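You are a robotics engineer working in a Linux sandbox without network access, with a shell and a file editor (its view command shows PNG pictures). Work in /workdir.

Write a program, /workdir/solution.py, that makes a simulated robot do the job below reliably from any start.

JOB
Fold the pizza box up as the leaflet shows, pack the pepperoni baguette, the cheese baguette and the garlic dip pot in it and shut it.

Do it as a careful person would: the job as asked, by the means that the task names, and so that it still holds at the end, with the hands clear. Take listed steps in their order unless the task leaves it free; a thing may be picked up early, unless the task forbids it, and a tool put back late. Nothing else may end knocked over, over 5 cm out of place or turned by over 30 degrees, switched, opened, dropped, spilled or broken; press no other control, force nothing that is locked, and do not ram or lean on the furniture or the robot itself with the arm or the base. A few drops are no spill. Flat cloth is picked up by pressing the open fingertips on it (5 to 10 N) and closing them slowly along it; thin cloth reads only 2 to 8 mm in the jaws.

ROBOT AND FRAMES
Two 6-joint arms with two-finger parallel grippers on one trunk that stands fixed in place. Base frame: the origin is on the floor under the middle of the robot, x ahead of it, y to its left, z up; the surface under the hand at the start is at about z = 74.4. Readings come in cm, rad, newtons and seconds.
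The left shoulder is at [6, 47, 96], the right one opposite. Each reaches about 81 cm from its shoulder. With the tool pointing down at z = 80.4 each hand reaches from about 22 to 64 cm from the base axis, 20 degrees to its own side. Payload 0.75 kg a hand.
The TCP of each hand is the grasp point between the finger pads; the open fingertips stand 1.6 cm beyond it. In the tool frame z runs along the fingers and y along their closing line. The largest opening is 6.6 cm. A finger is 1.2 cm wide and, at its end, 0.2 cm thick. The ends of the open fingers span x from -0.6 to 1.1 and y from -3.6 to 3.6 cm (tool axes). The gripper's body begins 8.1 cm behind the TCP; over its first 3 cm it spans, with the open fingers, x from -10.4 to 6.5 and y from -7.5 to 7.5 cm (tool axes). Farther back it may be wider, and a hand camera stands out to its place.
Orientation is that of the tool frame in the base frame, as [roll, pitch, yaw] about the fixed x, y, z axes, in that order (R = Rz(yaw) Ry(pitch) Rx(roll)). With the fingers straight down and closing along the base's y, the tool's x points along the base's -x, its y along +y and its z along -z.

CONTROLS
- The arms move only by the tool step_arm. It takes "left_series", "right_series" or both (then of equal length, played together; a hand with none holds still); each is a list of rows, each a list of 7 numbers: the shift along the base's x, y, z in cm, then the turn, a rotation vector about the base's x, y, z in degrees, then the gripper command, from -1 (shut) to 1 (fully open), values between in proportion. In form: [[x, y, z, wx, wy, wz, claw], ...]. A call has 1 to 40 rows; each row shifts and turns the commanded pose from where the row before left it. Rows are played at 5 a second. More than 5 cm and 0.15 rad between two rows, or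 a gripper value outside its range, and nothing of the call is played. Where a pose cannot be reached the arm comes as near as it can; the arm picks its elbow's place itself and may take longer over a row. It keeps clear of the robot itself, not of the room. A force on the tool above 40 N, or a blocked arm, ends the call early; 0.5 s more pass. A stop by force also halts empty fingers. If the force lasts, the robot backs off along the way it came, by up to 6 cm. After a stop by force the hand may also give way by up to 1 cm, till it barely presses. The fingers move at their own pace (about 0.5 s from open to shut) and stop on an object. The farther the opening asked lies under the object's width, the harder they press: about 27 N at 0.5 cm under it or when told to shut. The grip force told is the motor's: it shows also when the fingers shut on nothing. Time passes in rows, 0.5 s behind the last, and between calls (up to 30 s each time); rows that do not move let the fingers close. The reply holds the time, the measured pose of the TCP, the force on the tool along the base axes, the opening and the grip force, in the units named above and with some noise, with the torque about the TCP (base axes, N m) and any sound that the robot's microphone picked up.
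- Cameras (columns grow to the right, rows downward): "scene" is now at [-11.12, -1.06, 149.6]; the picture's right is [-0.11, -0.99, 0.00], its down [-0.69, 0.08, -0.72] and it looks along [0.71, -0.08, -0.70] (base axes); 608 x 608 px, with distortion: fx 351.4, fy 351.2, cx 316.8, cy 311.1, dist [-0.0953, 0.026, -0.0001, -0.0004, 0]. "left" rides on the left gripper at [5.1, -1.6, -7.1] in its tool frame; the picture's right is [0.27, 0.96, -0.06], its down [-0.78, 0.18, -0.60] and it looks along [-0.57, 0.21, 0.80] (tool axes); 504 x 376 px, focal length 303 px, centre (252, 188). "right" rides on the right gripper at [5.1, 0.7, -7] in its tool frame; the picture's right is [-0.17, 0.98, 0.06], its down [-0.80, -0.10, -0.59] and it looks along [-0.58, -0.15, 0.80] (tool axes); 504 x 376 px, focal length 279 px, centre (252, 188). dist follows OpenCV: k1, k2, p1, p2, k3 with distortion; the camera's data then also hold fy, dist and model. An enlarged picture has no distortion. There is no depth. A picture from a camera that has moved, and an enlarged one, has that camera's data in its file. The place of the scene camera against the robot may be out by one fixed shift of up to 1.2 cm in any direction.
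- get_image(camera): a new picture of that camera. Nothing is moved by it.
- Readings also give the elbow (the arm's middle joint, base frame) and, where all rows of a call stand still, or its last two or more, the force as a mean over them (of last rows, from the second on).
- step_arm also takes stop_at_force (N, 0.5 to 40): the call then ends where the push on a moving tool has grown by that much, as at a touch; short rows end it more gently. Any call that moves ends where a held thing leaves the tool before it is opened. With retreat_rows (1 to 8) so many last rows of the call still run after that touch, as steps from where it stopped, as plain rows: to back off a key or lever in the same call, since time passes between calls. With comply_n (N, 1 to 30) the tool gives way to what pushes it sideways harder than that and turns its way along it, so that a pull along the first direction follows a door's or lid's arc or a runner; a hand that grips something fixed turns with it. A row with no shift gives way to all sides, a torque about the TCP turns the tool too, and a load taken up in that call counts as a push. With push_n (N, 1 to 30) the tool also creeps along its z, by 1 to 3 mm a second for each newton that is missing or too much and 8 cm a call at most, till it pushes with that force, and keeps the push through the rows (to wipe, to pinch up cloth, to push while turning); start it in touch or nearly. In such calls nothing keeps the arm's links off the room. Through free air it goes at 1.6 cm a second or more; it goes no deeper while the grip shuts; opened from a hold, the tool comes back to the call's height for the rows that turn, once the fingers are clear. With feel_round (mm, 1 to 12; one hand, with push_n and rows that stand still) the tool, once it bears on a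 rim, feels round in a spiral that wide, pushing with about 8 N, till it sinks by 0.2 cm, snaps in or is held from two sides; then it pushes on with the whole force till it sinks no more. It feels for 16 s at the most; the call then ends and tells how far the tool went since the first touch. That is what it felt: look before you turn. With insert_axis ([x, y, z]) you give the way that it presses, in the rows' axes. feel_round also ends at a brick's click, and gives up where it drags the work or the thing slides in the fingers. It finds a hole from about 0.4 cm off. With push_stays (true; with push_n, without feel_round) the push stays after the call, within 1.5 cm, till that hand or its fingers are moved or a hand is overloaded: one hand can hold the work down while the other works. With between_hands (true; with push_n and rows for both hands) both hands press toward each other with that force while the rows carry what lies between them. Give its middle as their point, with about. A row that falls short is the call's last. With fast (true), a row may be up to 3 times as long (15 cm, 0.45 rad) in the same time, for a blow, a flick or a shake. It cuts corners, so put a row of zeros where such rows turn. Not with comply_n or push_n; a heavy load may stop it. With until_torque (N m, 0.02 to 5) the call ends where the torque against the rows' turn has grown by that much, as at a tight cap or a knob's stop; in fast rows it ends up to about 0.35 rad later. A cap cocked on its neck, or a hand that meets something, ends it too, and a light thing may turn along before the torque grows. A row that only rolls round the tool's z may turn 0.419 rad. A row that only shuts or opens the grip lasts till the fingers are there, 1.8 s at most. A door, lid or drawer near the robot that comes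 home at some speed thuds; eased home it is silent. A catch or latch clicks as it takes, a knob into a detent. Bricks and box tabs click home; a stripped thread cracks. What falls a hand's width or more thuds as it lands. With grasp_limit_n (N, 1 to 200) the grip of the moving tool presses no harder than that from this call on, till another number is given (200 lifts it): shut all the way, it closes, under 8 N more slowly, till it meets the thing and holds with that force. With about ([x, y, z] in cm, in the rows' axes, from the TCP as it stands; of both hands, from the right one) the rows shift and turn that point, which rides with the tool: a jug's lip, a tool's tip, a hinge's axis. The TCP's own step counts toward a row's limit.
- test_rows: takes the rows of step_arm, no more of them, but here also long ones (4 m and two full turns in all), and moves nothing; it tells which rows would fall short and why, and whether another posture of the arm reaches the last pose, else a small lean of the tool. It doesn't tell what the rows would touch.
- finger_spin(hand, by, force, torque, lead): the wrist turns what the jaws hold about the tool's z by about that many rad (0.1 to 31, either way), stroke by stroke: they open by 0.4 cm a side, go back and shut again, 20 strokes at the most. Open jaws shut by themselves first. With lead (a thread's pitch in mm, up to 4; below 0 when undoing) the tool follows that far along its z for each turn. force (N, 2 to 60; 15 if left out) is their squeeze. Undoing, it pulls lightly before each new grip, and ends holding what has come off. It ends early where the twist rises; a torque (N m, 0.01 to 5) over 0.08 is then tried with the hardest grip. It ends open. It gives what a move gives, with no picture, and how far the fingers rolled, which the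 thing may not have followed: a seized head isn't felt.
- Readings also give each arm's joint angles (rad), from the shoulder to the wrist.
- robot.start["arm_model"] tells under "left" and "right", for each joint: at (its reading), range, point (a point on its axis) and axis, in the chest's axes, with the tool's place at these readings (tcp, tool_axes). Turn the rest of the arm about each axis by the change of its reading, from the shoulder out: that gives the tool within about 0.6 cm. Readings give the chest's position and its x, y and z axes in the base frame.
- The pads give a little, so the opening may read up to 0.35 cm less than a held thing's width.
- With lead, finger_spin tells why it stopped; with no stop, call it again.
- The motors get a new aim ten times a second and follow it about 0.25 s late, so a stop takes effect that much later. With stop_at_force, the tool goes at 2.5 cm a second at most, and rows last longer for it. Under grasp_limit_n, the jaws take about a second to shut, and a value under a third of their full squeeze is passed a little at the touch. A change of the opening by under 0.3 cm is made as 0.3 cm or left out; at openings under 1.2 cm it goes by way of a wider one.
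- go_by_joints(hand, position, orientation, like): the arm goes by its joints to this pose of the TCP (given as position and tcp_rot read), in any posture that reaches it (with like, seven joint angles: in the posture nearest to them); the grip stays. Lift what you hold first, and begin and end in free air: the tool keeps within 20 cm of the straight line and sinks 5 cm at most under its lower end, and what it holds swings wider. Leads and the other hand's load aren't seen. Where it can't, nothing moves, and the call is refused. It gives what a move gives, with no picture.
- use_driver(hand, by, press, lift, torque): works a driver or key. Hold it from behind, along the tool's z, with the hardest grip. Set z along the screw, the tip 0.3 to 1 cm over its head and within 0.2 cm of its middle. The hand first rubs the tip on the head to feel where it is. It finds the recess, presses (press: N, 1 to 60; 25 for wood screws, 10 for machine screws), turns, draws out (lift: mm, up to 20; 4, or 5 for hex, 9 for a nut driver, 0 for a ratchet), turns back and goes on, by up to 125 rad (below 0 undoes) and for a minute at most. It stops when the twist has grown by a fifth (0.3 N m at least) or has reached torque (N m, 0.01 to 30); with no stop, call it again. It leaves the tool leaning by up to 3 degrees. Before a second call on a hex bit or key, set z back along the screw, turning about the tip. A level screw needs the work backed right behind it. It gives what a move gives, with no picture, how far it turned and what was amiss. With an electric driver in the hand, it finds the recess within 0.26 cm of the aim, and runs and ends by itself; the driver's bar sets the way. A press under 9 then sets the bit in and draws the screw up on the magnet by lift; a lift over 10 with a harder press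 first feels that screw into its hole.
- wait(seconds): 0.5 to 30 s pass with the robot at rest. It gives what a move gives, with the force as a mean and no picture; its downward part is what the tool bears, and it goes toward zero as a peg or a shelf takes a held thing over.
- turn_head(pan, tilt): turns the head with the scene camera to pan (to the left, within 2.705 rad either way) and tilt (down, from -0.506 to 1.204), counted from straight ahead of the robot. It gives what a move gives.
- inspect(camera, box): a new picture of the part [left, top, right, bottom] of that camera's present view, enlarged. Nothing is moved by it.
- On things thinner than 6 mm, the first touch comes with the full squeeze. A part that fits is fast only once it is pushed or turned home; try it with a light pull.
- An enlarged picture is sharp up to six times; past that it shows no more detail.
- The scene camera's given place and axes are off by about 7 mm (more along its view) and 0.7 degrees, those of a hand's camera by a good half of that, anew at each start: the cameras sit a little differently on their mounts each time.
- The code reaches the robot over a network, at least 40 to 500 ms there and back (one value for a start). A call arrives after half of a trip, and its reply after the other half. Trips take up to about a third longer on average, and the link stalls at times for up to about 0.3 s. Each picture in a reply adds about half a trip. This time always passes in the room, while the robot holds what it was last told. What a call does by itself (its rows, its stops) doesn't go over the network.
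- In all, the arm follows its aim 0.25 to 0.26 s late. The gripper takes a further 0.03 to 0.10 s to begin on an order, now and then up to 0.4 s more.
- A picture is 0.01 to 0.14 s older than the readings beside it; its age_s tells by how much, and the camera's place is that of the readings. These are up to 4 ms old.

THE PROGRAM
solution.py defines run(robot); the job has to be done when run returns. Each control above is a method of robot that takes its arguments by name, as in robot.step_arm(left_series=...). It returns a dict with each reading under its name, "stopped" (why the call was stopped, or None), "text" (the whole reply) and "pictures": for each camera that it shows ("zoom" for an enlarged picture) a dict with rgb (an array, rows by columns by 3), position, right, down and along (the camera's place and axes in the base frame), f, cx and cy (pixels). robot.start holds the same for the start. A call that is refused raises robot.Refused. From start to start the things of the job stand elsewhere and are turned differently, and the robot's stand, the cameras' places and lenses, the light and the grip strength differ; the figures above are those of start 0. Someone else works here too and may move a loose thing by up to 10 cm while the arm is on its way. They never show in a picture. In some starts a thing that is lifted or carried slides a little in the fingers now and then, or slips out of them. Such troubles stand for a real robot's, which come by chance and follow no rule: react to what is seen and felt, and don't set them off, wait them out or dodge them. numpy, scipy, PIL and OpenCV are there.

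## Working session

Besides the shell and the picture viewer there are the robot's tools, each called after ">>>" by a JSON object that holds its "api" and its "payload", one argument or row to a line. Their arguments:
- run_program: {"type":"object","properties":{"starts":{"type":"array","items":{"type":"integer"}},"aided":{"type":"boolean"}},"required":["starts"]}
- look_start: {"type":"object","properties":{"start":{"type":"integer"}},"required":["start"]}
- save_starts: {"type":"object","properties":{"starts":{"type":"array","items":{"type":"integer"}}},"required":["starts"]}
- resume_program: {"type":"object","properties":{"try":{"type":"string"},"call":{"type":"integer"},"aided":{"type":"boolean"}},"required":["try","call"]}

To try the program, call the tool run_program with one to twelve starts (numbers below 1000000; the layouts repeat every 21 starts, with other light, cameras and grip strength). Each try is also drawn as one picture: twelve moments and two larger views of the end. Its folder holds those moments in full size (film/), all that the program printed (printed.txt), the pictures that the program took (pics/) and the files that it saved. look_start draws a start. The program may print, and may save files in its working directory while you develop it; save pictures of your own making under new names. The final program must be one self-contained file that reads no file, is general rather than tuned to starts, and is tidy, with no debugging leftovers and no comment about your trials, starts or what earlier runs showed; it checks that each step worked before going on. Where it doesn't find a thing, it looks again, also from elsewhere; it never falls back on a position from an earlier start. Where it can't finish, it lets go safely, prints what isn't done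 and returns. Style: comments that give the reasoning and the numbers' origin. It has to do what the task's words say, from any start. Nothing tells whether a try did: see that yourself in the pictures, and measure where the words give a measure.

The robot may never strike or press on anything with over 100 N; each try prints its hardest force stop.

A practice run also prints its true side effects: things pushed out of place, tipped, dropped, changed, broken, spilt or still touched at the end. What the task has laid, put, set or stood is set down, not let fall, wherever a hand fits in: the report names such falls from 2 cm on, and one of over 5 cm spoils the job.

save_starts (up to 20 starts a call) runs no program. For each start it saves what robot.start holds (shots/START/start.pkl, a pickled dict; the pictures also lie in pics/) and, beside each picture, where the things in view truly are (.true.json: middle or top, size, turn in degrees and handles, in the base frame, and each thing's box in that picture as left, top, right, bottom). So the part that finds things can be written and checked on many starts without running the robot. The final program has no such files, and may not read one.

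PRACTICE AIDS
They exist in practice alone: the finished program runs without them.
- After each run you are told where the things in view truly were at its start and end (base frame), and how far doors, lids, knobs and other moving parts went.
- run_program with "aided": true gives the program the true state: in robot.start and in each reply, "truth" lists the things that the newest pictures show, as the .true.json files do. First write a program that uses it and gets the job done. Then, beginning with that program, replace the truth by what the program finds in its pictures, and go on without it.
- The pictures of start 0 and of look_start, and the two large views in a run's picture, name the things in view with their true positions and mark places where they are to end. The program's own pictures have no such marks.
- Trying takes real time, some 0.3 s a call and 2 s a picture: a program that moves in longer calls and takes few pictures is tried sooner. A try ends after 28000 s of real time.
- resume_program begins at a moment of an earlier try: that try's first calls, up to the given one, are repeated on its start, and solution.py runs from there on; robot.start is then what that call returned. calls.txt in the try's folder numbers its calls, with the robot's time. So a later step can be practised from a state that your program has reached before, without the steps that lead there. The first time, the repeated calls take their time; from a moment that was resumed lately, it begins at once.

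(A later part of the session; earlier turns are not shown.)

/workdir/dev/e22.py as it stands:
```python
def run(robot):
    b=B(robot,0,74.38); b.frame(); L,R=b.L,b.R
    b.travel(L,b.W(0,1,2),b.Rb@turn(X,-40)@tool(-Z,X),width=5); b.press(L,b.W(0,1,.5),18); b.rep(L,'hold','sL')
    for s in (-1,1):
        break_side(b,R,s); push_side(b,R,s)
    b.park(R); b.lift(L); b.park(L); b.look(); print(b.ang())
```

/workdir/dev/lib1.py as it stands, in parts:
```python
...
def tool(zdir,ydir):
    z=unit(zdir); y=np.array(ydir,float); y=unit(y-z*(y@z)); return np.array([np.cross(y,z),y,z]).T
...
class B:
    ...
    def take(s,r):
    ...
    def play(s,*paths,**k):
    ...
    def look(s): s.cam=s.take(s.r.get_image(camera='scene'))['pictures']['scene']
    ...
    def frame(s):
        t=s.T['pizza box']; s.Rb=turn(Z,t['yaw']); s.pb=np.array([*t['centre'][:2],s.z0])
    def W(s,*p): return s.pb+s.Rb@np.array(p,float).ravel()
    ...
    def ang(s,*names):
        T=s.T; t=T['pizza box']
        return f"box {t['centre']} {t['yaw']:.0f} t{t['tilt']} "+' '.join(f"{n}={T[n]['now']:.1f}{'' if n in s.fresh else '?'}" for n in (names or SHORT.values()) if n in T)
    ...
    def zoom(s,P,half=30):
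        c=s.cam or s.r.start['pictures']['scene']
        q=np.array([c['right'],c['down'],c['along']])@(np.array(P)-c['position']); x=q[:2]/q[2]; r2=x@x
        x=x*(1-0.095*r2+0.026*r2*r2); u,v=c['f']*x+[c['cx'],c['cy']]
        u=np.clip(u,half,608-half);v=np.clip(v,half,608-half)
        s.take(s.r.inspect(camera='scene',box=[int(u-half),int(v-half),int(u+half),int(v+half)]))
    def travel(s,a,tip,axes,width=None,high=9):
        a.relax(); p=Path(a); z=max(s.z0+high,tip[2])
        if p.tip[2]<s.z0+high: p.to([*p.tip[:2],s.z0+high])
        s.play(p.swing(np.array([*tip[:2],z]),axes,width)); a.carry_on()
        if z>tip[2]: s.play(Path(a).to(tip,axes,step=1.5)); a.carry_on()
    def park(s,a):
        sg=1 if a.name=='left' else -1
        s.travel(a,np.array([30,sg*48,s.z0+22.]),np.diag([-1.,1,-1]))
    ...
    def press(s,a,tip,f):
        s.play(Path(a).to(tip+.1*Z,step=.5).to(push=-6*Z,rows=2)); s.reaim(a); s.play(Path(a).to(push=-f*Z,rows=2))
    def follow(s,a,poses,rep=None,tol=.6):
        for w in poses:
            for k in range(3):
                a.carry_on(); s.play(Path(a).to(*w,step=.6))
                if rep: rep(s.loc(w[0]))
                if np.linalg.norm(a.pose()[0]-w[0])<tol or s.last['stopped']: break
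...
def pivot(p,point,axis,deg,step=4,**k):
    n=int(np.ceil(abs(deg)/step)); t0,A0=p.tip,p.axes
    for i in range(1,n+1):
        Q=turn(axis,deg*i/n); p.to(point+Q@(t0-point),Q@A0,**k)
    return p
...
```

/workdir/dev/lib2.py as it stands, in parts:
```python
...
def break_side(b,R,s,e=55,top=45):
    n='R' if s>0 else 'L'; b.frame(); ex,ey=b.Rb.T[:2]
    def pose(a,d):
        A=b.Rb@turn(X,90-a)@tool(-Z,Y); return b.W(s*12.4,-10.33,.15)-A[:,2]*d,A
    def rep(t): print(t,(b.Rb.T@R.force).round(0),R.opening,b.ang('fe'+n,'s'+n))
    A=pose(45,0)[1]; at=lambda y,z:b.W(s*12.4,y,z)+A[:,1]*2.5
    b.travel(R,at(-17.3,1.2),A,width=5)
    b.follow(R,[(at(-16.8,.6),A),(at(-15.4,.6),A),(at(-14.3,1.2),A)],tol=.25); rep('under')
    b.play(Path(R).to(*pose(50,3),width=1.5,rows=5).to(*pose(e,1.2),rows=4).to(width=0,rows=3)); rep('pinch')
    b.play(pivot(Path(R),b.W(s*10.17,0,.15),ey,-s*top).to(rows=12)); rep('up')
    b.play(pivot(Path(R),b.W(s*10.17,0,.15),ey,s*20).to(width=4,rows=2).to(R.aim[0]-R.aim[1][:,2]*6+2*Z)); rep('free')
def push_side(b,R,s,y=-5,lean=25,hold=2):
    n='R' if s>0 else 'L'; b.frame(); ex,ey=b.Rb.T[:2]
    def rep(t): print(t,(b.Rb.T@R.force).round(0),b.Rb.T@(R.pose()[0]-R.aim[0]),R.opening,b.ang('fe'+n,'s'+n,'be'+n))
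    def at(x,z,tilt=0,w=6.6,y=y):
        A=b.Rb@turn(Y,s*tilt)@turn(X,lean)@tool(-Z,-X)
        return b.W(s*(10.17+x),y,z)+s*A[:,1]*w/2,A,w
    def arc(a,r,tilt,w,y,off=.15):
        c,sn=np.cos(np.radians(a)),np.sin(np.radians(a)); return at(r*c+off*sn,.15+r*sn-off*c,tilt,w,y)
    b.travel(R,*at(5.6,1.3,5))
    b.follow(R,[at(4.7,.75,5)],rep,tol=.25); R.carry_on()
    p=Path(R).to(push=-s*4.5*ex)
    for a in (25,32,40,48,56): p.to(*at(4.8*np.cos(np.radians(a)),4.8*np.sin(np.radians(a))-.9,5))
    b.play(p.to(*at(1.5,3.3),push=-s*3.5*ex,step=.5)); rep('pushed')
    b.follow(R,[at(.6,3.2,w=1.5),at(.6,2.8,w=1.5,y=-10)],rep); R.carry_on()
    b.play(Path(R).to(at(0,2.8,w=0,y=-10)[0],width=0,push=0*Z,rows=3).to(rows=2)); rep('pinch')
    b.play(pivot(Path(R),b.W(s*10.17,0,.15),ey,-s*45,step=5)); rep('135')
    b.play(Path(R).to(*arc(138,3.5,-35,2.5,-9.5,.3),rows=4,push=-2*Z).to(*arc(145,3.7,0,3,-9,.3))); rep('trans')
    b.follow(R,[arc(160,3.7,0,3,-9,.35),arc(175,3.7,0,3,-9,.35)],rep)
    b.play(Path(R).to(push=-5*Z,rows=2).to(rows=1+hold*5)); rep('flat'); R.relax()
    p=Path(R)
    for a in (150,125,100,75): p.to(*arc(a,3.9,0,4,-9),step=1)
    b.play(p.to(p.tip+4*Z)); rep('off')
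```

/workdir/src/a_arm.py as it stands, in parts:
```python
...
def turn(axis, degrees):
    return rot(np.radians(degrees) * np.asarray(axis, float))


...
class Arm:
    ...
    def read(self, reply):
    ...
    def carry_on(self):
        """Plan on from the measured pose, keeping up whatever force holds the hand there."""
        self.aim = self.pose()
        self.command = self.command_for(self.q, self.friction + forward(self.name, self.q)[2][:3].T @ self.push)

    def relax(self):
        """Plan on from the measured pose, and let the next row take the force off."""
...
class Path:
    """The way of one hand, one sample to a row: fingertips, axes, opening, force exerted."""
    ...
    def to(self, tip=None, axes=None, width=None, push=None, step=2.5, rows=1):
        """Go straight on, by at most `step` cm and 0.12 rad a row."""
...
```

>>> {"api": "resume_program", "payload": {
  "try": "runs/030_start0",
  "call": 35,
  "aided": true
}}

```text
start 0: the program ran to its end; ended at 222 s after 57 calls; force stops 1, the hardest at 40 N; side effects: none; picture: runs/031_start0/film.png
truly, at the start (base frame, cm): pizza box middle [41.9, -10.1, 74.5], turned -8.0 degrees; pepperoni baguette middle [44.8, -55.5, 75.6], turned -104.0 degrees; pizza box inside top [41.9, -10.0, 74.7], turned -8.0 degrees; cheese baguette middle [33.3, -50.2, 75.6], turned -112.0 degrees; garlic dip pot middle [41.2, 39.2, 75.5], turned -126.0 degrees; pizza box left back ear middle [31.2, 4.5, 74.5], turned to 0.0 degrees (shut 90.0, open 0.0); pizza box left side middle [29.4, -8.4, 74.5], turned to 0.0 degrees (shut 90.0, open 0.0); pizza box back wall middle [43.6, 2.8, 74.5], turned to -0.0 degrees (shut 90.0, open 0.0); pizza box left lid wing middle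 [33.9, 17.1, 74.5], turned to 0.0 degrees (shut 90.0, open 0.0); pizza box inner wall middle [39.3, -28.5, 74.5], turned to 0.0 degrees (shut 90.0, open 0.0); pizza box wall top middle [39.7, -25.8, 74.5], turned to 0.0 degrees (shut 90.0, open 0.0); baking tray middle [40.0, -52.2, 74.9], turned 73.0 degrees; pizza box front wall middle [40.1, -23.1, 74.5], turned to -0.0 degrees (shut 90.0, open 0.0); pizza box lid middle [45.3, 15.2, 74.5], turned to 0.0 degrees (shut 90.0, open 0.0); pizza box left front ear middle [27.6, -21.6, 74.5], turned to -0.0 degrees (shut 90.0, open 0.0); pizza box right back ear middle [56.0, 1.1, 74.5], turned to 0.0 degrees (shut 90.0, open 0.0)
truly, at the end (base frame, cm): pizza box middle [40.4, -8.1, 74.5], turned -7.0 degrees; pepperoni baguette middle [44.8, -55.5, 75.6], turned -104.0 degrees; pizza box inside top [40.4, -8.0, 74.7], turned -7.0 degrees; cheese baguette middle [33.3, -50.2, 75.6], turned -112.0 degrees; garlic dip pot middle [41.2, 39.2, 75.5], turned -126.0 degrees; baking tray middle [40.0, -52.2, 74.9], turned 73.0 degrees; pizza box inner wall middle [38.3, -26.5, 74.6], turned to 1.0 degrees (shut 90.0, open 0.0); pizza box lid flap middle [44.8, 29.3, 74.5], turned to 0.0 degrees (shut 90.0, open 0.0); pizza box wall top middle [38.6, -23.8, 74.5], turned to -0.0 degrees (shut 90.0, open 0.0); pizza box left front ear middle [28.1, -20.0, 76.9], turned to 7.9 degrees (shut 90.0, open 0.0); pizza box front wall middle [38.9, -21.1, 74.5], turned to 0.0 degrees (shut 90.0, open 0.0); pizza box left lid wing middle [31.9, 19.0, 74.5], turned to 0.0 degrees (shut 90.0, open 0.0); pizza box right front ear middle [49.8, -22.5, 76.8], turned to 8.4 degrees (shut 90.0, open 0.0); pizza box lid middle [43.4, 17.3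, 74.5], turned to -0.0 degrees (shut 90.0, open 0.0)
truly, parts that move: pizza box left back ear turns from 90 (shut) to 0 (open) degrees: 0 at the start, 0 to 0 on the way, 0 at the end; pizza box left side turns from 90 (shut) to 0 (open) degrees: 0 at the start, -0.1 to 121.8 on the way, 62.2 at the end; pizza box back wall turns from 90 (shut) to 0 (open) degrees: -0 at the start, -0.1 to 0.3 on the way, 0 at the end; pizza box left lid wing turns from 90 (shut) to 0 (open) degrees: 0 at the start, 0 to 0 on the way, 0 at the end; pizza box inner wall turns from 90 (shut) to 0 (open) degrees: 0 at the start, 0 to 1 on the way, 1 at the end; pizza box wall top turns from 90 (shut) to 0 (open) degrees: 0 at the start, -0.3 to 0.3 on the way, -0 at the end; pizza box front wall turns from 90 (shut) to 0 (open) degrees: -0 at the start, -1.5 to 0.1 on the way, 0 at the end; pizza box lid turns from 90 (shut) to 0 (open) degrees: 0 at the start, 0 to 0 on the way, -0 at the end
0.   -0.26] 3.23 box [44.1, -8.9, 74.5] 1 t0 feL=7.6 sL=91.4 beL=0.0
flat [-11.   8.  16.] [-0.1  -0.04 -0.29] 3.23 box [44.1, -8.9, 74.5] 1 t0 feL=7.6 sL=90.4 beL=0.0
off [ 1.  2. -8.] [1.41 0.04 0.69] 4.03 box [44.1, -8.9, 74.5] 2 t0 feL=7.8 sL=62.5 beL=0.0
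under [ 1.  0. -8.] 5.04 box [44.1, -8.9, 74.5] 2 t0 feR=24.2 sR=0.0
pinch [-11.  -4.   6.] 0.19 box [44.1, -8.9, 74.5] 2 t0 feR=54.5 sR=-0.0
up [ 8.  3. -2.] 0.19 box [44.0, -9.0, 74.5] 1 t0 feR=54.8 sR=43.4
free [10.  4. -7.] 4.0 box [44.0, -9.0, 74.5] 1 t0 feR=29.1 sR=21.1
[11.58 -5.    1.04] [25. 12. -8.] [ 0.01  0.02 -0.  ] 6.59 box [44.0, -9.0, 74.5] 1 t0 feR=29.1 sR=21.1 beR=0.1
pushed [21. 10. -7.] [-0.27  0.41  0.23] 6.59 box [43.9, -9.0, 74.5] 1 t0 feR=29.1 sR=74.9 beR=0.1
[10.02 -5.    3.2 ] [-11.  -6.   4.] [-0.08  0.05 -0.09] 1.55 box [43.9, -9.0, 74.5] 1 t0 feR=29.1 sR=82.8 beR=0.1
[ 10.02 -10.     2.8 ] [20.  8. -7.] [-0.16  0.41  0.06] 1.57 box [43.9, -9.0, 74.5] 1 t0 feR=29.1 sR=83.1 beR=0.1
pinch [-16.  -4.   5.] [-0.03  0.23  0.18] 0.22 box [43.9, -9.0, 74.5] 1 t0 feR=1.2 sR=87.9 beR=0.1
  ! right hand out of reach, approached as far as the arm can row 8 (row 8: joint 6 at its end (1 is at the shoulder); short by 1.8 cm and 0.087 rad)
STOP right hand out of reach, approached as far as the arm can
135 [ 7.  6. -8.] [0. 0. 0.] 0.24 box [43.9, -9.0, 74.5] 1 t0 feR=-1.2 sR=121.8 beR=0.1
  ! right hand out of reach, approached as far as the arm can row 2 (row 2: joint 6 at its end (1 is at the shoulder); short by 0.7 cm and 0.017 rad)
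STOP right hand out of reach, approached as far as the arm can
trans [10.  3. -9.] [0. 0. 0.] 1.31 box [43.9, -9.0, 74.5] 1 t0 feR=3.8 sR=110.1 beR=0.1
[ 5.31 -9.    1.74] [ 3. -2. 10.] [ 2.2  -1.4   1.12] 3.25 box [43.9, -9.0, 74.6] 1 t0 feR=7.7 sR=110.6 beR=0.1
STOP stopped in row 5 (left hand): the force on the tool passed its limit at 40 N (the readings are from after the stop); the commanded pose is now the mea
[ 5.31 -9.    1.74] [ 4.  2. -0.] [0. 0. 0.] 3.07 box [43.4, -9.0, 74.5] -1 t0 feR=1.5 sR=120.0 beR=-1.0
[ 5.01 -9.    0.82] [ 1. -0.  4.] [ 0.07 -0.2   0.07] 3.02 box [40.4, -8.1, 74.5] -7 t0 feR=8.4 sR=72.8 beR=-1.0
flat [-0.  0. 10.] [-0.07 -0.22 -0.19] 3.01 box [40.3, -8.1, 74.5] -7 t0 feR=8.4 sR=71.4 beR=-1.0
off [ 3.  1. -6.] [ 0.21  0.16 -0.01] 4.02 box [40.4, -8.1, 74.5] -7 t0 feR=8.4 sR=60.8 beR=-1.0
box [40.4, -8.1, 74.5] -7 t0 sL=62.2? sR=60.8? feL=7.9 feR=8.4 beL=0.0? beR=-1.0? fw=0.0 top=-0.0 in=1.0 bw=0.0? lid=-0.0 wL=0.0 flap=0.0
```

```bash
cd /workdir && head -22 runs/031_start0/printed.txt | cut -c1-150
```

```text
hold [0.2  1.01 0.59] e [ 0.04  0.01 -0.03] F [ 17. -12.  28.] w 5.01 box [41.9, -10.1, 74.5] -8 t0 sL=0.0
under [ -1.  -3. -10.] 5.01 box [41.9, -10.1, 74.5] -8 t0 feL=23.0 sL=0.0
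pinch [-4. -4.  6.] 0.22 box [41.9, -10.1, 74.5] -8 t0 feL=53.7 sL=-0.0
up [-10.  -4.   8.] 0.32 box [41.9, -10.1, 74.5] -8 t0 feL=55.2 sL=30.0
free [-1.  1. -8.] 3.98 box [41.9, -10.1, 74.5] -8 t0 feL=29.4 sL=13.6
[-11.58  -5.     1.04] [-4. -5.  5.] [-0.01  0.08 -0.04] 6.59 box [41.9, -10.1, 74.5] -8 t0 feL=29.4 sL=13.6 beL=0.0
pushed [-19. -11.   9.] [-1.71  0.42 -0.17] 6.59 box [41.9, -10.1, 74.5] -8 t0 feL=29.4 sL=49.3 beL=0.0
[-10.02  -5.     3.2 ] [ 1. 11. -9.] [0.96 0.19 0.2 ] 1.63 box [42.4, -9.9, 74.5] -7 t0 feL=29.4 sL=89.3 beL=0.0
[-10.02  -5.     3.2 ] [ 2.  9. -9.] [ 0.65 -0.24  0.22] 1.58 box [42.4, -9.9, 74.5] -7 t0 feL=29.4 sL=85.2 beL=0.0
[-10.02  -5.     3.2 ] [-8. -7.  5.] [ 0.46 -0.32 -0.08] 1.58 box [42.4, -9.9, 74.5] -7 t0 feL=29.4 sL=81.8 beL=0.0
[-10.02 -10.     2.8 ] [ 4.  9. -8.] [0.03 0.19 0.16] 1.57 box [42.4, -9.9, 74.5] -7 t0 feL=29.4 sL=75.0 beL=0.0
pinch [ 6.  8. -0.] [-0.31 -0.01  0.08] 0.64 box [42.4, -9.9, 74.5] -7 t0 feL=-3.0 sL=74.2 beL=0.0
135 [-3. -3. 13.] [0.15 0.03 0.42] 0.66 box [42.4, -9.9, 74.5] -7 t0 feL=1.3 sL=121.8 beL=0.0
trans [ 0.  2. -0.] [-1.75 -0.15 -0.44] 3.06 box [42.4, -9.9, 74.5] -7 t0 feL=4.8 sL=107.6 beL=0.0
[-5.31 -9.    1.74] [-18. -10.  16.] [-1.    0.5  -0.18] 3.17 box [43.2, -9.3, 74.5] -4 t0 feL=4.3 sL=109.5 beL=0.0
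[-5.31 -9.    1.74] [-13.  -1.  -5.] [-0.19  0.47 -0.05] 3.09 box [43.7, -9.1, 74.5] -1 t0 feL=4.5 sL=108.0 beL=0.0
[-5.01 -9.    0.82] [-21.  -7.  20.] [-0.41  0.56  0.34] 3.2 box [43.8, -9.0, 74.5] -1 t0 feL=4.2 sL=109.4 beL=0.0
[-5.01 -9.    0.82] [-14.   3.  19.] [-0.44  0.47  0.13] 3.3 box [43.8, -9.0, 74.5] -1 t0 feL=4.2 sL=108.8 beL=0.0
[-5.01 -9.    0.82] [-15.   5.  11.] [-0.15  0.   -0.26] 3.23 box [44.1, -8.9, 74.5] 1 t0 feL=7.6 sL=91.4 beL=0.0
flat [-11.   8.  16.] [-0.1  -0.04 -0.29] 3.23 box [44.1, -8.9, 74.5] 1 t0 feL=7.6 sL=90.4 beL=0.0
off [ 1.  2. -8.] [1.41 0.04 0.69] 4.03 box [44.1, -8.9, 74.5] 2 t0 feL=7.8 sL=62.5 beL=0.0
under [ 1.  0. -8.] 5.04 box [44.1, -8.9, 74.5] 2 t0 feR=24.2 sR=0.0
```

```bash
cd /workdir
python3 - <<'EOF'
s=open('/workdir/dev/lib2.py').read()
s=s.replace("ey,-s*top).to(rows=12))","ey,-s*top,push=3*Z-s*2*ex).to(rows=12))").replace("ey,s*20).to","ey,s*20,push=0*Z).to")
a=s.index("def push_side")
s=s[:a]+'''def push_side(b,R,s,y=-6,lean=20,hold=30,top=143):
    n='R' if s>0 else 'L'; b.frame(); ex,ey=b.Rb.T[:2]
    def rep(t): print(t,(b.Rb.T@R.force).round(0),b.Rb.T@(R.pose()[0]-R.aim[0]),R.opening,R.q[3:],b.ang('fe'+n,'s'+n))
    def at(x,z,tilt=0,w=6.6,y=y,lean=lean):
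        A=b.Rb@turn(Y,s*tilt)@turn(X,lean)@tool(-Z,-X)
        return b.W(s*(10.17+x),y,z)+s*A[:,1]*w/2,A,w
    b.travel(R,*at(5.6,1.3,5))
    b.follow(R,[at(4.7,.75,5)],rep,tol=.25); R.carry_on()
    p=Path(R).to(push=-s*5*ex)
    for a in (25,32,40,48,56): p.to(*at(4.8*np.cos(np.radians(a)),4.8*np.sin(np.radians(a))-.9,5))
    b.play(p.to(*at(1.0,3.0),push=-s*5*ex,step=.5)); rep('pushed')
    b.follow(R,[at(.6,1.1,w=1.5,y=-10.3,lean=0)],rep); R.carry_on()
    b.play(Path(R).to(at(0,1.0,w=0,y=-10.3)[0],width=0,rows=3).to(rows=2)); rep('pinch')
    R.relax(); P=b.W(s*10.17,0,.15)
    b.play(pivot(Path(R),P,ey,-s*45,step=5,push=-2*Z)); rep('135')
    for a in range(138,154,3): b.play(pivot(Path(R),P,ey,-s*3)); rep(a)
    for k in range(hold):
        b.take(b.r.wait(seconds=30))
    b.play(pivot(Path(R),P,ey,s*65,step=5).to(width=3,push=0*Z,rows=2)); rep('open')
    b.play(Path(R).to(R.aim[0]+6*Z)); rep('off')
'''
open('/workdir/dev/lib2.py','w').write(s)
EOF
sed -i 's/push_side(b,R,s)/push_side(b,R,s,hold=1 if s<0 else 4)/' dev/e22.py
cat src/a_arm.py dev/lib1.py dev/lib2.py dev/e22.py > solution.py
```

```text
(no output)
```

>>> {"api": "resume_program", "payload": {
  "try": "runs/030_start0",
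  "call": 35,
  "aided": true
}}

```text
start 0: the program ran to its end; ended at 366 s after 59 calls; force stops 2, the hardest at 42 N; side effects: none; picture: runs/032_start0/film.png
truly, at the start (base frame, cm): pizza box middle [41.9, -10.1, 74.5], turned -8.0 degrees; pepperoni baguette middle [44.8, -55.5, 75.6], turned -104.0 degrees; pizza box inside top [41.9, -10.0, 74.7], turned -8.0 degrees; cheese baguette middle [33.3, -50.2, 75.6], turned -112.0 degrees; garlic dip pot middle [41.2, 39.2, 75.5], turned -126.0 degrees; pizza box left back ear middle [31.2, 4.5, 74.5], turned to 0.0 degrees (shut 90.0, open 0.0); pizza box left side middle [29.4, -8.4, 74.5], turned to 0.0 degrees (shut 90.0, open 0.0); pizza box back wall middle [43.6, 2.8, 74.5], turned to -0.0 degrees (shut 90.0, open 0.0); pizza box left lid wing middle [33.9, 17.1, 74.5], turned to 0.0 degrees (shut 90.0, open 0.0); pizza box inner wall middle [39.3, -28.5, 74.5], turned to 0.0 degrees (shut 90.0, open 0.0); pizza box wall top middle [39.7, -25.8, 74.5], turned to 0.0 degrees (shut 90.0, open 0.0); baking tray middle [40.0, -52.2, 74.9], turned 73.0 degrees; pizza box front wall middle [40.1, -23.1, 74.5], turned to -0.0 degrees (shut 90.0, open 0.0); pizza box lid middle [45.3, 15.2, 74.5], turned to 0.0 degrees (shut 90.0, open 0.0); pizza box left front ear middle [27.6, -21.6, 74.5], turned to -0.0 degrees (shut 90.0, open 0.0); pizza box right back ear middle [56.0, 1.1, 74.5], turned to 0.0 degrees (shut 90.0, open 0.0)
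truly, at the end (base frame, cm): pizza box middle [42.5, -7.2, 74.5], turned -7.0 degrees; pepperoni baguette middle [44.8, -55.5, 75.6], turned -104.0 degrees; pizza box inside top [42.5, -7.1, 74.7], turned -7.0 degrees; cheese baguette middle [33.3, -50.2, 75.6], turned -112.0 degrees; garlic dip pot middle [41.2, 39.2, 75.5], turned -126.0 degrees; baking tray middle [40.0, -52.2, 74.9], turned 73.0 degrees; pizza box inner wall middle [40.4, -25.6, 74.6], turned to 0.6 degrees (shut 90.0, open 0.0); pizza box lid flap middle [46.8, 30.3, 74.5], turned to 0.0 degrees (shut 90.0, open 0.0); pizza box left front ear middle [30.8, -19.2, 77.0], turned to 6.0 degrees (shut 90.0, open 0.0); pizza box wall top middle [40.7, -22.9, 74.5], turned to 0.0 degrees (shut 90.0, open 0.0); pizza box left lid wing middle [33.9, 19.9, 74.5], turned to 0.0 degrees (shut 90.0, open 0.0); pizza box front wall middle [41.0, -20.2, 74.5], turned to 0.0 degrees (shut 90.0, open 0.0); pizza box lid middle [45.4, 18.2, 74.5], turned to 0.0 degrees (shut 90.0, open 0.0); pizza box right front ear middle [53.5, -21.6, 75.7], turned to 22.9 degrees (shut 90.0, open 0.0)
truly, parts that move: pizza box left back ear turns from 90 (shut) to 0 (open) degrees: 0 at the start, -6 to 0 on the way, -1.1 at the end; pizza box left side turns from 90 (shut) to 0 (open) degrees: 0 at the start, 0 to 137.4 on the way, 81.7 at the end; pizza box back wall turns from 90 (shut) to 0 (open) degrees: -0 at the start, -0.1 to 1.2 on the way, -0 at the end; pizza box left lid wing turns from 90 (shut) to 0 (open) degrees: 0 at the start, 0 to 0 on the way, 0 at the end; pizza box inner wall turns from 90 (shut) to 0 (open) degrees: 0 at the start, 0 to 3.2 on the way, 0.6 at the end; pizza box wall top turns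 from 90 (shut) to 0 (open) degrees: 0 at the start, 0 to 1.9 on the way, 0 at the end; pizza box front wall turns from 90 (shut) to 0 (open) degrees: -0 at the start, -6.3 to 0.1 on the way, 0 at the end; pizza box lid turns from 90 (shut) to 0 (open) degrees: 0 at the start, 0 to 0 on the way, 0 at the end
 box [42.1, -10.0, 74.5] -7 t0 feL=-1.3 sL=134.0
STOP stopped in row 1 (right hand): the force on the tool passed its limit at 40 N (the readings are from after the stop); the commanded pose is now the me
153 [ 9.  7. -1.] [0. 0. 0.] 0.46 [ 0.52  1.78 -1.14] box [42.2, -9.9, 74.6] -8 t0 feL=-1.8 sL=136.5
open [ 5. 10. -6.] [0.06 0.17 0.32] 3.02 [-0.25  0.68 -0.44] box [41.9, -10.3, 74.5] -8 t0 feL=5.9 sL=81.9
off [-0.  1. -7.] [0.02 0.3  0.26] 3.02 [-0.21  0.85 -0.5 ] box [41.9, -10.3, 74.5] -8 t0 feL=5.9 sL=81.9
under [ 1. -0. -8.] 5.02 box [41.9, -9.8, 74.5] -8 t0 feR=19.2 sR=0.4
pinch [-4. -5.  9.] 1.06 box [42.1, -7.4, 74.5] -6 t0 feR=22.6 sR=-0.0
up [ 5.  1. 11.] 0.75 box [42.2, -7.4, 74.5] -9 t0 feR=45.9 sR=13.0
free [ 8.  5. -8.] 3.97 box [41.6, -7.9, 74.5] -6 t0 feR=23.0 sR=0.0
[11.58 -6.    1.04] [17. 12. -7.] [0.08 0.09 0.  ] 6.56 [ 0.36  1.04 -1.26] box [41.6, -7.9, 74.5] -6 t0 feR=23.0 sR=0.0
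pushed [14. 10. -7.] [-1.55  0.96 -0.23] 6.56 [ 0.35  0.87 -1.24] box [41.5, -7.9, 74.5] -6 t0 feR=23.0 sR=-0.0
[ 10.02 -10.3    1.1 ] [-12. -10.   2.] [0.2  0.02 0.  ] 1.47 [-0.03  1.12 -0.99] box [41.5, -7.9, 74.5] -6 t0 feR=23.0 sR=-0.0
pinch [2. 3. 3.] [-0.08 -0.21 -0.21] 0.0 [-0.04  1.12 -0.99] box [41.5, -7.9, 74.5] -6 t0 feR=23.0 sR=-0.0
135 [1. 0. 4.] [-0.08 -0.06 -0.06] 0.0 [-1.51  0.6   0.52] box [41.5, -7.9, 74.5] -6 t0 feR=23.0 sR=0.0
138 [2. 1. 5.] [ 0.03 -0.01 -0.03] 0.0 [-1.63  0.64  0.63] box [41.6, -7.9, 74.5] -6 t0 feR=23.0 sR=0.0
141 [2. 1. 6.] [ 0.05 -0.02  0.02] 0.0 [-1.72  0.69  0.73] box [41.6, -7.9, 74.5] -6 t0 feR=23.0 sR=0.0
144 [-2. -2. 17.] [0.2  0.24 0.71] 0.0 [-1.8   0.74  0.8 ] box [41.7, -7.7, 74.5] -6 t0 feR=23.0 sR=0.0
147 [-5. -6. 26.] [0.35 0.47 1.46] 0.0 [-1.87  0.8   0.87] box [41.9, -7.5, 74.5] -6 t0 feR=23.0 sR=0.0
150 [-7. -8. 35.] [0.55 0.65 2.14] 0.0 [-1.91  0.85  0.93] box [42.2, -7.3, 74.5] -6 t0 feR=23.0 sR=0.0
STOP stopped in row 1 (right hand): the force on the tool passed its limit at 42 N (the readings are from after the stop) (hand on the other arm); the comm
153 [ 0. -0.  1.] [0. 0. 0.] 0.0 [-1.94  0.89  0.97] box [42.5, -7.2, 74.5] -7 t0 feR=23.0 sR=0.0
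open [-15. -12.   2.] [-0.2  -0.15 -0.28] 3.01 [ 0.01  1.26 -1.03] box [42.5, -7.2, 74.5] -7 t0 feR=22.9 sR=0.0
off [ 3.  3. -7.] [-0.01  0.   -0.21] 3.01 [ 0.    1.39 -1.02] box [42.5, -7.2, 74.5] -7 t0 feR=22.9 sR=0.0
box [42.5, -7.2, 74.5] -7 t0 sL=81.7? sR=0.0? feL=6.0 feR=22.9 beL=-1.1? beR=1.1? fw=0.0 top=0.0 in=0.6 bw=-0.0? lid=0.0 wL=0.0 flap=0.0
```

```bash
cd /workdir && head -18 runs/032_start0/printed.txt | cut -c1-150
```

```text
hold [0.23 1.01 0.59] e [ 0.03  0.01 -0.05] F [ 15. -11.  28.] w 5.01 box [41.9, -10.1, 74.5] -8 t0 sL=0.0
under [-0. -3. -9.] 5.01 box [41.9, -10.1, 74.5] -8 t0 feL=23.8 sL=0.0
pinch [-2. -1.  5.] 0.19 box [41.9, -10.1, 74.5] -8 t0 feL=54.6 sL=-0.0
up [-10.  -5.   6.] 0.19 box [41.9, -10.1, 74.5] -8 t0 feL=54.9 sL=44.0
free [-0.  1. -8.] 3.98 box [41.9, -10.1, 74.5] -8 t0 feL=29.2 sL=21.8
[-11.58  -6.     1.04] [-3. -5.  6.] [ 0.03  0.05 -0.05] 6.59 [ 0.43  0.27 -1.08] box [41.9, -10.1, 74.5] -8 t0 feL=29.2 sL=21.8
pushed [-12.  -7.   6.] [-0.01  0.25  0.22] 6.59 [ 0.46  0.5  -1.19] box [41.9, -10.1, 74.5] -8 t0 feL=29.2 sL=76.9
[-10.02 -10.3    1.1 ] [-9. -5.  3.] [0.38 0.05 0.04] 1.6 [-0.04  0.73 -0.67] box [42.0, -10.1, 74.5] -8 t0 feL=29.2 sL=81.9
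pinch [ 3. 12. -2.] [ 0.19 -0.03  0.05] 0.61 [-0.05  0.71 -0.66] box [42.0, -10.1, 74.5] -7 t0 feL=16.6 sL=81.9
135 [-12. -11.  17.] [-0.15  0.47  0.93] 0.9 [ 0.45  1.5  -1.17] box [42.0, -10.1, 74.8] -7 t1 feL=13.7 sL=118.6
138 [-10.  -8.   4.] [0.16 0.46 0.23] 0.24 [ 0.47  1.54 -1.16] box [42.0, -10.1, 74.5] -8 t0 feL=-0.0 sL=134.0
141 [-9. -7.  5.] [0.14 0.48 0.3 ] 0.26 [ 0.48  1.59 -1.16] box [42.0, -10.1, 74.5] -7 t0 feL=-1.1 sL=135.5
144 [-9. -7.  7.] [0.14 0.49 0.35] 0.29 [ 0.5   1.64 -1.16] box [42.0, -10.1, 74.5] -7 t0 feL=-2.2 sL=136.3
147 [-18. -15.  16.] [0.38 0.46 0.67] 0.38 [ 0.51  1.7  -1.15] box [42.0, -10.1, 74.5] -7 t0 feL=-1.8 sL=136.1
150 [-22. -18.  23.] [0.67 0.55 1.09] 0.58 [ 0.52  1.75 -1.15] box [42.1, -10.0, 74.5] -7 t0 feL=-1.3 sL=134.0
STOP stopped in row 1 (right hand): the force on the tool passed its limit at 40 N (the readings are from after the stop); the commanded pose is now t
153 [ 9.  7. -1.] [0. 0. 0.] 0.46 [ 0.52  1.78 -1.14] box [42.2, -9.9, 74.6] -8 t0 feL=-1.8 sL=136.5
open [ 5. 10. -6.] [0.06 0.17 0.32] 3.02 [-0.25  0.68 -0.44] box [41.9, -10.3, 74.5] -8 t0 feL=5.9 sL=81.9
```

```bash
cd /workdir
python3 - <<'EOF'
s=open('/workdir/dev/lib2.py').read()
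s=s.replace("    for a in range(138,154,3): b.play(pivot(Path(R),P,ey,-s*3)); rep(a)\n","    b.play(pivot(Path(R),P,ey,-s*7)); rep('142')\n").replace("ey,s*65,","ey,s*56,")
s+='''
def hold(b,a,x,y,f=16,lean=40):
    b.frame(); sg=1 if a.name=='left' else -1
    b.travel(a,b.W(x,y,2),b.Rb@turn(X,-sg*lean)@tool(-Z,sg*X),width=5,high=11); b.press(a,b.W(x,y,.5),f); b.rep(a,'hold','sL')
def release(b,a):
    a.relax(); b.play(Path(a).to(rows=2).to(a.aim[0]+9*Z))
def fold_ear(b,a,s,e,lean=20,hold=0):
    n=('fe' if e<0 else 'be')+('R' if s>0 else 'L'); sn='s'+n[2]; b.frame()
    def rep(t): print(t,(b.Rb.T@a.force).round(0),b.Rb.T@(a.pose()[0]-a.aim[0]),a.opening,b.ang(n,sn))
    A=b.Rb@turn(X,-e*lean)@tool(-Z,e*X)
    def at(u,v,w=6.6,z=2.6): return b.W(s*(10.17-u+w/2),e*(10.33-v),z),A,w
    b.travel(a,*at(-2.6,-3.2,z=7)); b.follow(a,[at(-2.6,-3.2)]); a.carry_on()
    p=Path(a)
    for u,v in ((1,-3.2),(2.6,-1.5),(3.2,.5)): p.to(*at(u,v),step=.8)
    b.play(p); rep('half'); a.carry_on(); p=Path(a)
    for u,v in ((2.8,2.5),(1.5,3.6)): p.to(*at(u,v,2*u),step=.8)
    b.play(p.to(*at(0,3.8,0),rows=3).to(rows=2+5*hold)); rep('squeezed'); a.relax()
    b.play(Path(a).to(width=2.5,rows=2).to(a.aim[0]+5*Z)); rep('off')
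'''
open('/workdir/dev/lib2.py','w').write(s)
EOF
cat > dev/e22.py <<'EOF'
def run(robot):
    b=B(robot,0,74.38); b.frame(); L,R=b.L,b.R
    hold(b,L,0,3)
    for s in (-1,1):
        break_side(b,R,s); push_side(b,R,s,hold=1 if s<0 else 4)
    for s in (-1,1): fold_ear(b,R,s,-1)
    release(b,L); b.park(L); hold(b,R,0,-3)
    for s in (-1,1): fold_ear(b,L,s,1,lean=20 if s<0 else 40)
    release(b,R); b.park(R); b.park(L); b.look(); print(b.ang()); b.zoom(b.pb,90)
EOF
cat src/a_arm.py dev/lib1.py dev/lib2.py dev/e22.py > solution.py
```

```text
(no output)
```

>>> {"api": "resume_program", "payload": {
  "try": "runs/030_start0",
  "call": 35,
  "aided": true
}}

```text
start 0: the program crashed; ended at 379 s after 61 calls; force stops 0; side effects: pizza box is still touched; picture: runs/033_start0/film.png
truly, at the start (base frame, cm): pizza box middle [41.9, -10.1, 74.5], turned -8.0 degrees; pepperoni baguette middle [44.8, -55.5, 75.6], turned -104.0 degrees; pizza box inside top [41.9, -10.0, 74.7], turned -8.0 degrees; cheese baguette middle [33.3, -50.2, 75.6], turned -112.0 degrees; garlic dip pot middle [41.2, 39.2, 75.5], turned -126.0 degrees; pizza box left back ear middle [31.2, 4.5, 74.5], turned to 0.0 degrees (shut 90.0, open 0.0); pizza box left side middle [29.4, -8.4, 74.5], turned to 0.0 degrees (shut 90.0, open 0.0); pizza box back wall middle [43.6, 2.8, 74.5], turned to -0.0 degrees (shut 90.0, open 0.0); pizza box left lid wing middle [33.9, 17.1, 74.5], turned to 0.0 degrees (shut 90.0, open 0.0); pizza box inner wall middle [39.3, -28.5, 74.5], turned to 0.0 degrees (shut 90.0, open 0.0); pizza box wall top middle [39.7, -25.8, 74.5], turned to 0.0 degrees (shut 90.0, open 0.0); baking tray middle [40.0, -52.2, 74.9], turned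 73.0 degrees; pizza box front wall middle [40.1, -23.1, 74.5], turned to -0.0 degrees (shut 90.0, open 0.0); pizza box lid middle [45.3, 15.2, 74.5], turned to 0.0 degrees (shut 90.0, open 0.0); pizza box left front ear middle [27.6, -21.6, 74.5], turned to -0.0 degrees (shut 90.0, open 0.0); pizza box right back ear middle [56.0, 1.1, 74.5], turned to 0.0 degrees (shut 90.0, open 0.0)
truly, at the end (base frame, cm): pizza box middle [42.3, -9.9, 74.5], turned -7.0 degrees; pepperoni baguette middle [44.8, -55.5, 75.6], turned -104.0 degrees; pizza box inside top [42.4, -9.8, 74.7], turned -7.0 degrees; cheese baguette middle [33.3, -50.2, 75.6], turned -112.0 degrees; garlic dip pot middle [41.2, 39.2, 75.5], turned -126.0 degrees; pizza box right front ear middle [49.0, -21.0, 77.6], turned to 93.5 degrees (shut 90.0, open 0.0); pizza box back wall middle [44.0, 3.0, 74.5], turned to 0.0 degrees (shut 90.0, open 0.0); pizza box right side middle [53.0, -11.3, 76.9], turned to 75.3 degrees (shut 90.0, open 0.0); pizza box left side middle [29.9, -8.4, 75.0], turned to 9.9 degrees (shut 90.0, open 0.0); pizza box right back ear middle [54.7, 1.6, 76.8], turned to -1.2 degrees (shut 90.0, open 0.0); pizza box front wall middle [40.7, -22.9, 74.5], turned to -0.0 degrees (shut 90.0, open 0.0); pizza box left back ear middle [31.5, 4.5, 75.0], turned to 1.1 degrees (shut 90.0, open 0.0); pizza box wall top middle [40.4, -25.6, 74.5], turned to 0.6 degrees (shut 90.0, open 0.0); pizza box inner wall middle [40.0, -28.3, 74.6], turned to 0.6 degrees (shut 90.0, open 0.0); pizza box left front ear middle [28.4, -21.4, 75.8], turned to 17.0 degrees (shut 90.0, open 0.0); pizza box lid middle [45.5, 15.5, 74.5], turned to -0.0 degrees (shut 90.0, open 0.0)
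truly, parts that move: pizza box left back ear turns from 90 (shut) to 0 (open) degrees: 0 at the start, 0 to 1.2 on the way, 1.1 at the end; pizza box left side turns from 90 (shut) to 0 (open) degrees: 0 at the start, 0 to 28.9 on the way, 9.9 at the end; pizza box back wall turns from 90 (shut) to 0 (open) degrees: -0 at the start, -0 to 0.1 on the way, 0 at the end; pizza box left lid wing turns from 90 (shut) to 0 (open) degrees: 0 at the start, 0 to 0 on the way, 0 at the end; pizza box inner wall turns from 90 (shut) to 0 (open) degrees: 0 at the start, 0 to 0.7 on the way, 0.6 at the end; pizza box wall top turns from 90 (shut) to 0 (open) degrees: 0 at the start, 0 to 0.6 on the way, 0.6 at the end; pizza box front wall turns from 90 (shut) to 0 (open) degrees: -0 at the start, -0 to 0.2 on the way, -0 at the end; pizza box lid turns from 90 (shut) to 0 (open) degrees: 0 at the start, -0.1 to 0 on the way, -0 at the end
8, 74.5] -6 t0 feR=29.3 sR=20.8
pushed [16.  7. -4.] [-0.05  0.18  0.43] 6.59 [ 0.36  0.87 -1.3 ] box [42.7, -9.8, 74.5] -6 t0 feR=29.3 sR=80.0
[ 10.02 -10.3    1.1 ] [-7. -7.  3.] [-0.64  0.46 -0.35] 1.54 [-0.03  1.12 -1.02] box [42.5, -9.9, 74.5] -7 t0 feR=29.3 sR=82.8
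[ 10.02 -10.3    1.1 ] [ 3.  2. -8.] [-0.38  0.27 -0.2 ] 1.5 [-0.03  1.13 -1.03] box [42.5, -9.9, 74.5] -7 t0 feR=29.3 sR=79.7
pinch [-12.  -9.   4.] [-0.22  0.19  0.03] 0.56 [-0.03  1.14 -1.04] box [42.5, -9.9, 74.5] -7 t0 feR=21.5 sR=81.9
135 [2. 2. 7.] [ 0.13 -0.13  0.08] 0.32 [-1.55  0.57  0.52] box [42.3, -9.9, 74.5] -7 t0 feR=0.0 sR=128.1
142 [2. 2. 7.] [ 0.15 -0.1   0.18] 0.3 [-1.78  0.67  0.77] box [42.3, -9.9, 74.5] -7 t0 feR=-0.2 sR=134.3
open [-13.  -9.   2.] [ 0.07 -0.18 -0.1 ] 2.98 [ 0.02  1.25 -1.08] box [42.3, -9.9, 74.5] -7 t0 feR=8.6 sR=80.1
off [ 2.  2. -7.] [ 0.28 -0.07 -0.04] 2.98 [ 0.01  1.38 -1.07] box [42.3, -9.9, 74.5] -7 t0 feR=8.6 sR=80.1
half [-6. -6.  3.] [-0.08  0.06 -0.16] 6.58 box [42.3, -9.9, 74.5] -7 t0 feL=17.0 sL=9.9
squeezed [-5. -8.  3.] [ 0.06 -0.05 -0.03] 0.0 box [42.3, -9.9, 74.5] -7 t0 feL=17.0 sL=9.9
off [-0.  1. -6.] [-0.15  0.03 -0.14] 2.51 box [42.3, -9.9, 74.5] -7 t0 feL=17.0 sL=9.9
half [-10.  -7.   4.] [ 0.1  -0.11  0.11] 6.58 box [42.3, -9.9, 74.5] -7 t0 feR=107.2 sR=78.4
squeezed [-14. -12.   5.] [-0.13 -0.18 -0.11] 0.77 box [42.3, -9.9, 74.5] -7 t0 feR=172.0 sR=86.9
off [ 2.  2. -8.] [0.44 0.32 0.41] 2.51 box [42.3, -9.9, 74.5] -7 t0 feR=98.6 sR=75.3
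Traceback (most recent call last):
  File "solution.py", line 383, in run
    release(b,L); b.park(L); hold(b,R,0,-3)
    ~~~~~~~^^^^^
  File "solution.py", line 364, in release
    a.relax(); b.play(Path(a).to(rows=2).to(a.aim[0]+9*Z))
               ~~~~~~^^^^^^^^^^^^^^^^^^^^^^^^^^^^^^^^^^^^^
  File "solution.py", line 209, in play
    r=s.take(s.r.step_arm(**{p.arm.name+'_series':p.arm.rows(p.samples[i:i+40]) for p in paths},**k))
             ~~~~~~~~~~~~^^^^^^^^^^^^^^^^^^^^^^^^^^^^^^^^^^^^^^^^^^^^^^^^^^^^^^^^^^^^^^^^^^^^^^^^^^^
Refused: row 1 steps farther than a row can; nothing moved
```

```bash
cd /workdir && grep -E '^(135|142|off|STOP)' runs/033_start0/printed.txt | head -8 | cut -c1-150; tail -3 runs/033_start0/calls.txt; ls runs/033_start0/pics
```

```text
135 [-8. -7.  6.] [-0.35  0.3   0.  ] 0.0 [ 0.45  1.52 -1.15] box [42.9, -9.7, 74.5] -5 t0 feL=13.4 sL=8.9
142 [-12.  -9.  13.] [-0.28  0.3   0.17] 0.0 [ 0.49  1.65 -1.15] box [42.9, -9.7, 74.5] -5 t0 feL=20.5 sL=9.3
off [ 1.  1. -7.] [-0.05  0.46  0.1 ] 3.04 [-0.11  0.86 -0.59] box [42.9, -9.6, 74.5] -5 t0 feL=16.7 sL=9.8
135 [2. 2. 7.] [ 0.13 -0.13  0.08] 0.32 [-1.55  0.57  0.52] box [42.3, -9.9, 74.5] -7 t0 feR=0.0 sR=128.1
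142 [2. 2. 7.] [ 0.15 -0.1   0.18] 0.3 [-1.78  0.67  0.77] box [42.3, -9.9, 74.5] -7 t0 feR=-0.2 sR=134.3
off [ 2.  2. -7.] [ 0.28 -0.07 -0.04] 2.98 [ 0.01  1.38 -1.07] box [42.3, -9.9, 74.5] -7 t0 feR=8.6 sR=80.1
off [-0.  1. -6.] [-0.15  0.03 -0.14] 2.51 box [42.3, -9.9, 74.5] -7 t0 feL=17.0 sL=9.9
off [ 2.  2. -8.] [0.44 0.32 0.41] 2.51 box [42.3, -9.9, 74.5] -7 t0 feR=98.6 sR=75.3
93 372.6 s step_arm
94 376.0 s step_arm
95 378.0 s step_arm
048_scene.json
048_scene.png
```

```bash
cd /workdir && head -16 runs/033_start0/printed.txt | cut -c1-150
```

```text
hold [0.27 3.12 0.61] e [ 0.03  0.01 -0.03] F [-7.  3. 26.] w 5.01 box [41.9, -10.1, 74.5] -8 t0 sL=0.0
under [ 2. -0.  3.] 4.99 box [41.9, -10.0, 74.5] -8 t0 feL=21.5 sL=0.0
pinch [-5. -4.  9.] 0.29 box [41.9, -10.0, 74.5] -8 t0 feL=50.8 sL=-0.0
up [-13.  -5.   6.] 0.37 box [41.9, -10.0, 74.5] -8 t0 feL=56.0 sL=28.9
free [-0.  1. -8.] 3.98 box [41.9, -10.0, 74.5] -8 t0 feL=30.0 sL=13.0
[-11.58  -6.     1.04] [-4. -5.  5.] [0.05 0.13 0.03] 6.59 [ 0.47  0.27 -1.13] box [41.9, -10.0, 74.5] -8 t0 feL=30.0 sL=12.9
pushed [-7. -6.  4.] [ 1.41 -0.33  0.23] 6.59 [ 0.45  0.48 -1.18] box [42.9, -9.7, 74.5] -5 t0 feL=29.8 sL=13.0
[-10.02 -10.3    1.1 ] [-3. -8.  3.] [-0.01 -0.04  0.04] 1.47 [-0.04  0.74 -0.68] box [42.9, -9.7, 74.5] -5 t0 feL=29.6 sL=13.0
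pinch [2. 4. 4.] [-0.02 -0.01 -0.11] 0.0 [-0.04  0.74 -0.67] box [42.9, -9.7, 74.5] -5 t0 feL=23.3 sL=12.9
135 [-8. -7.  6.] [-0.35  0.3   0.  ] 0.0 [ 0.45  1.52 -1.15] box [42.9, -9.7, 74.5] -5 t0 feL=13.4 sL=8.9
142 [-12.  -9.  13.] [-0.28  0.3   0.17] 0.0 [ 0.49  1.65 -1.15] box [42.9, -9.7, 74.5] -5 t0 feL=20.5 sL=9.3
open [ 4.  7. -8.] [-0.07  0.18  0.13] 3.04 [-0.13  0.69 -0.57] box [42.9, -9.6, 74.5] -5 t0 feL=16.1 sL=9.3
off [ 1.  1. -7.] [-0.05  0.46  0.1 ] 3.04 [-0.11  0.86 -0.59] box [42.9, -9.6, 74.5] -5 t0 feL=16.7 sL=9.8
under [13.  3. -7.] 5.06 box [42.9, -9.7, 74.5] -5 t0 feR=24.4 sR=0.0
pinch [-8. -5.  8.] 0.19 box [42.9, -9.7, 74.5] -5 t0 feR=54.1 sR=-0.0
up [5. 0. 1.] 0.19 box [42.7, -9.8, 74.5] -6 t0 feR=55.3 sR=42.8
```

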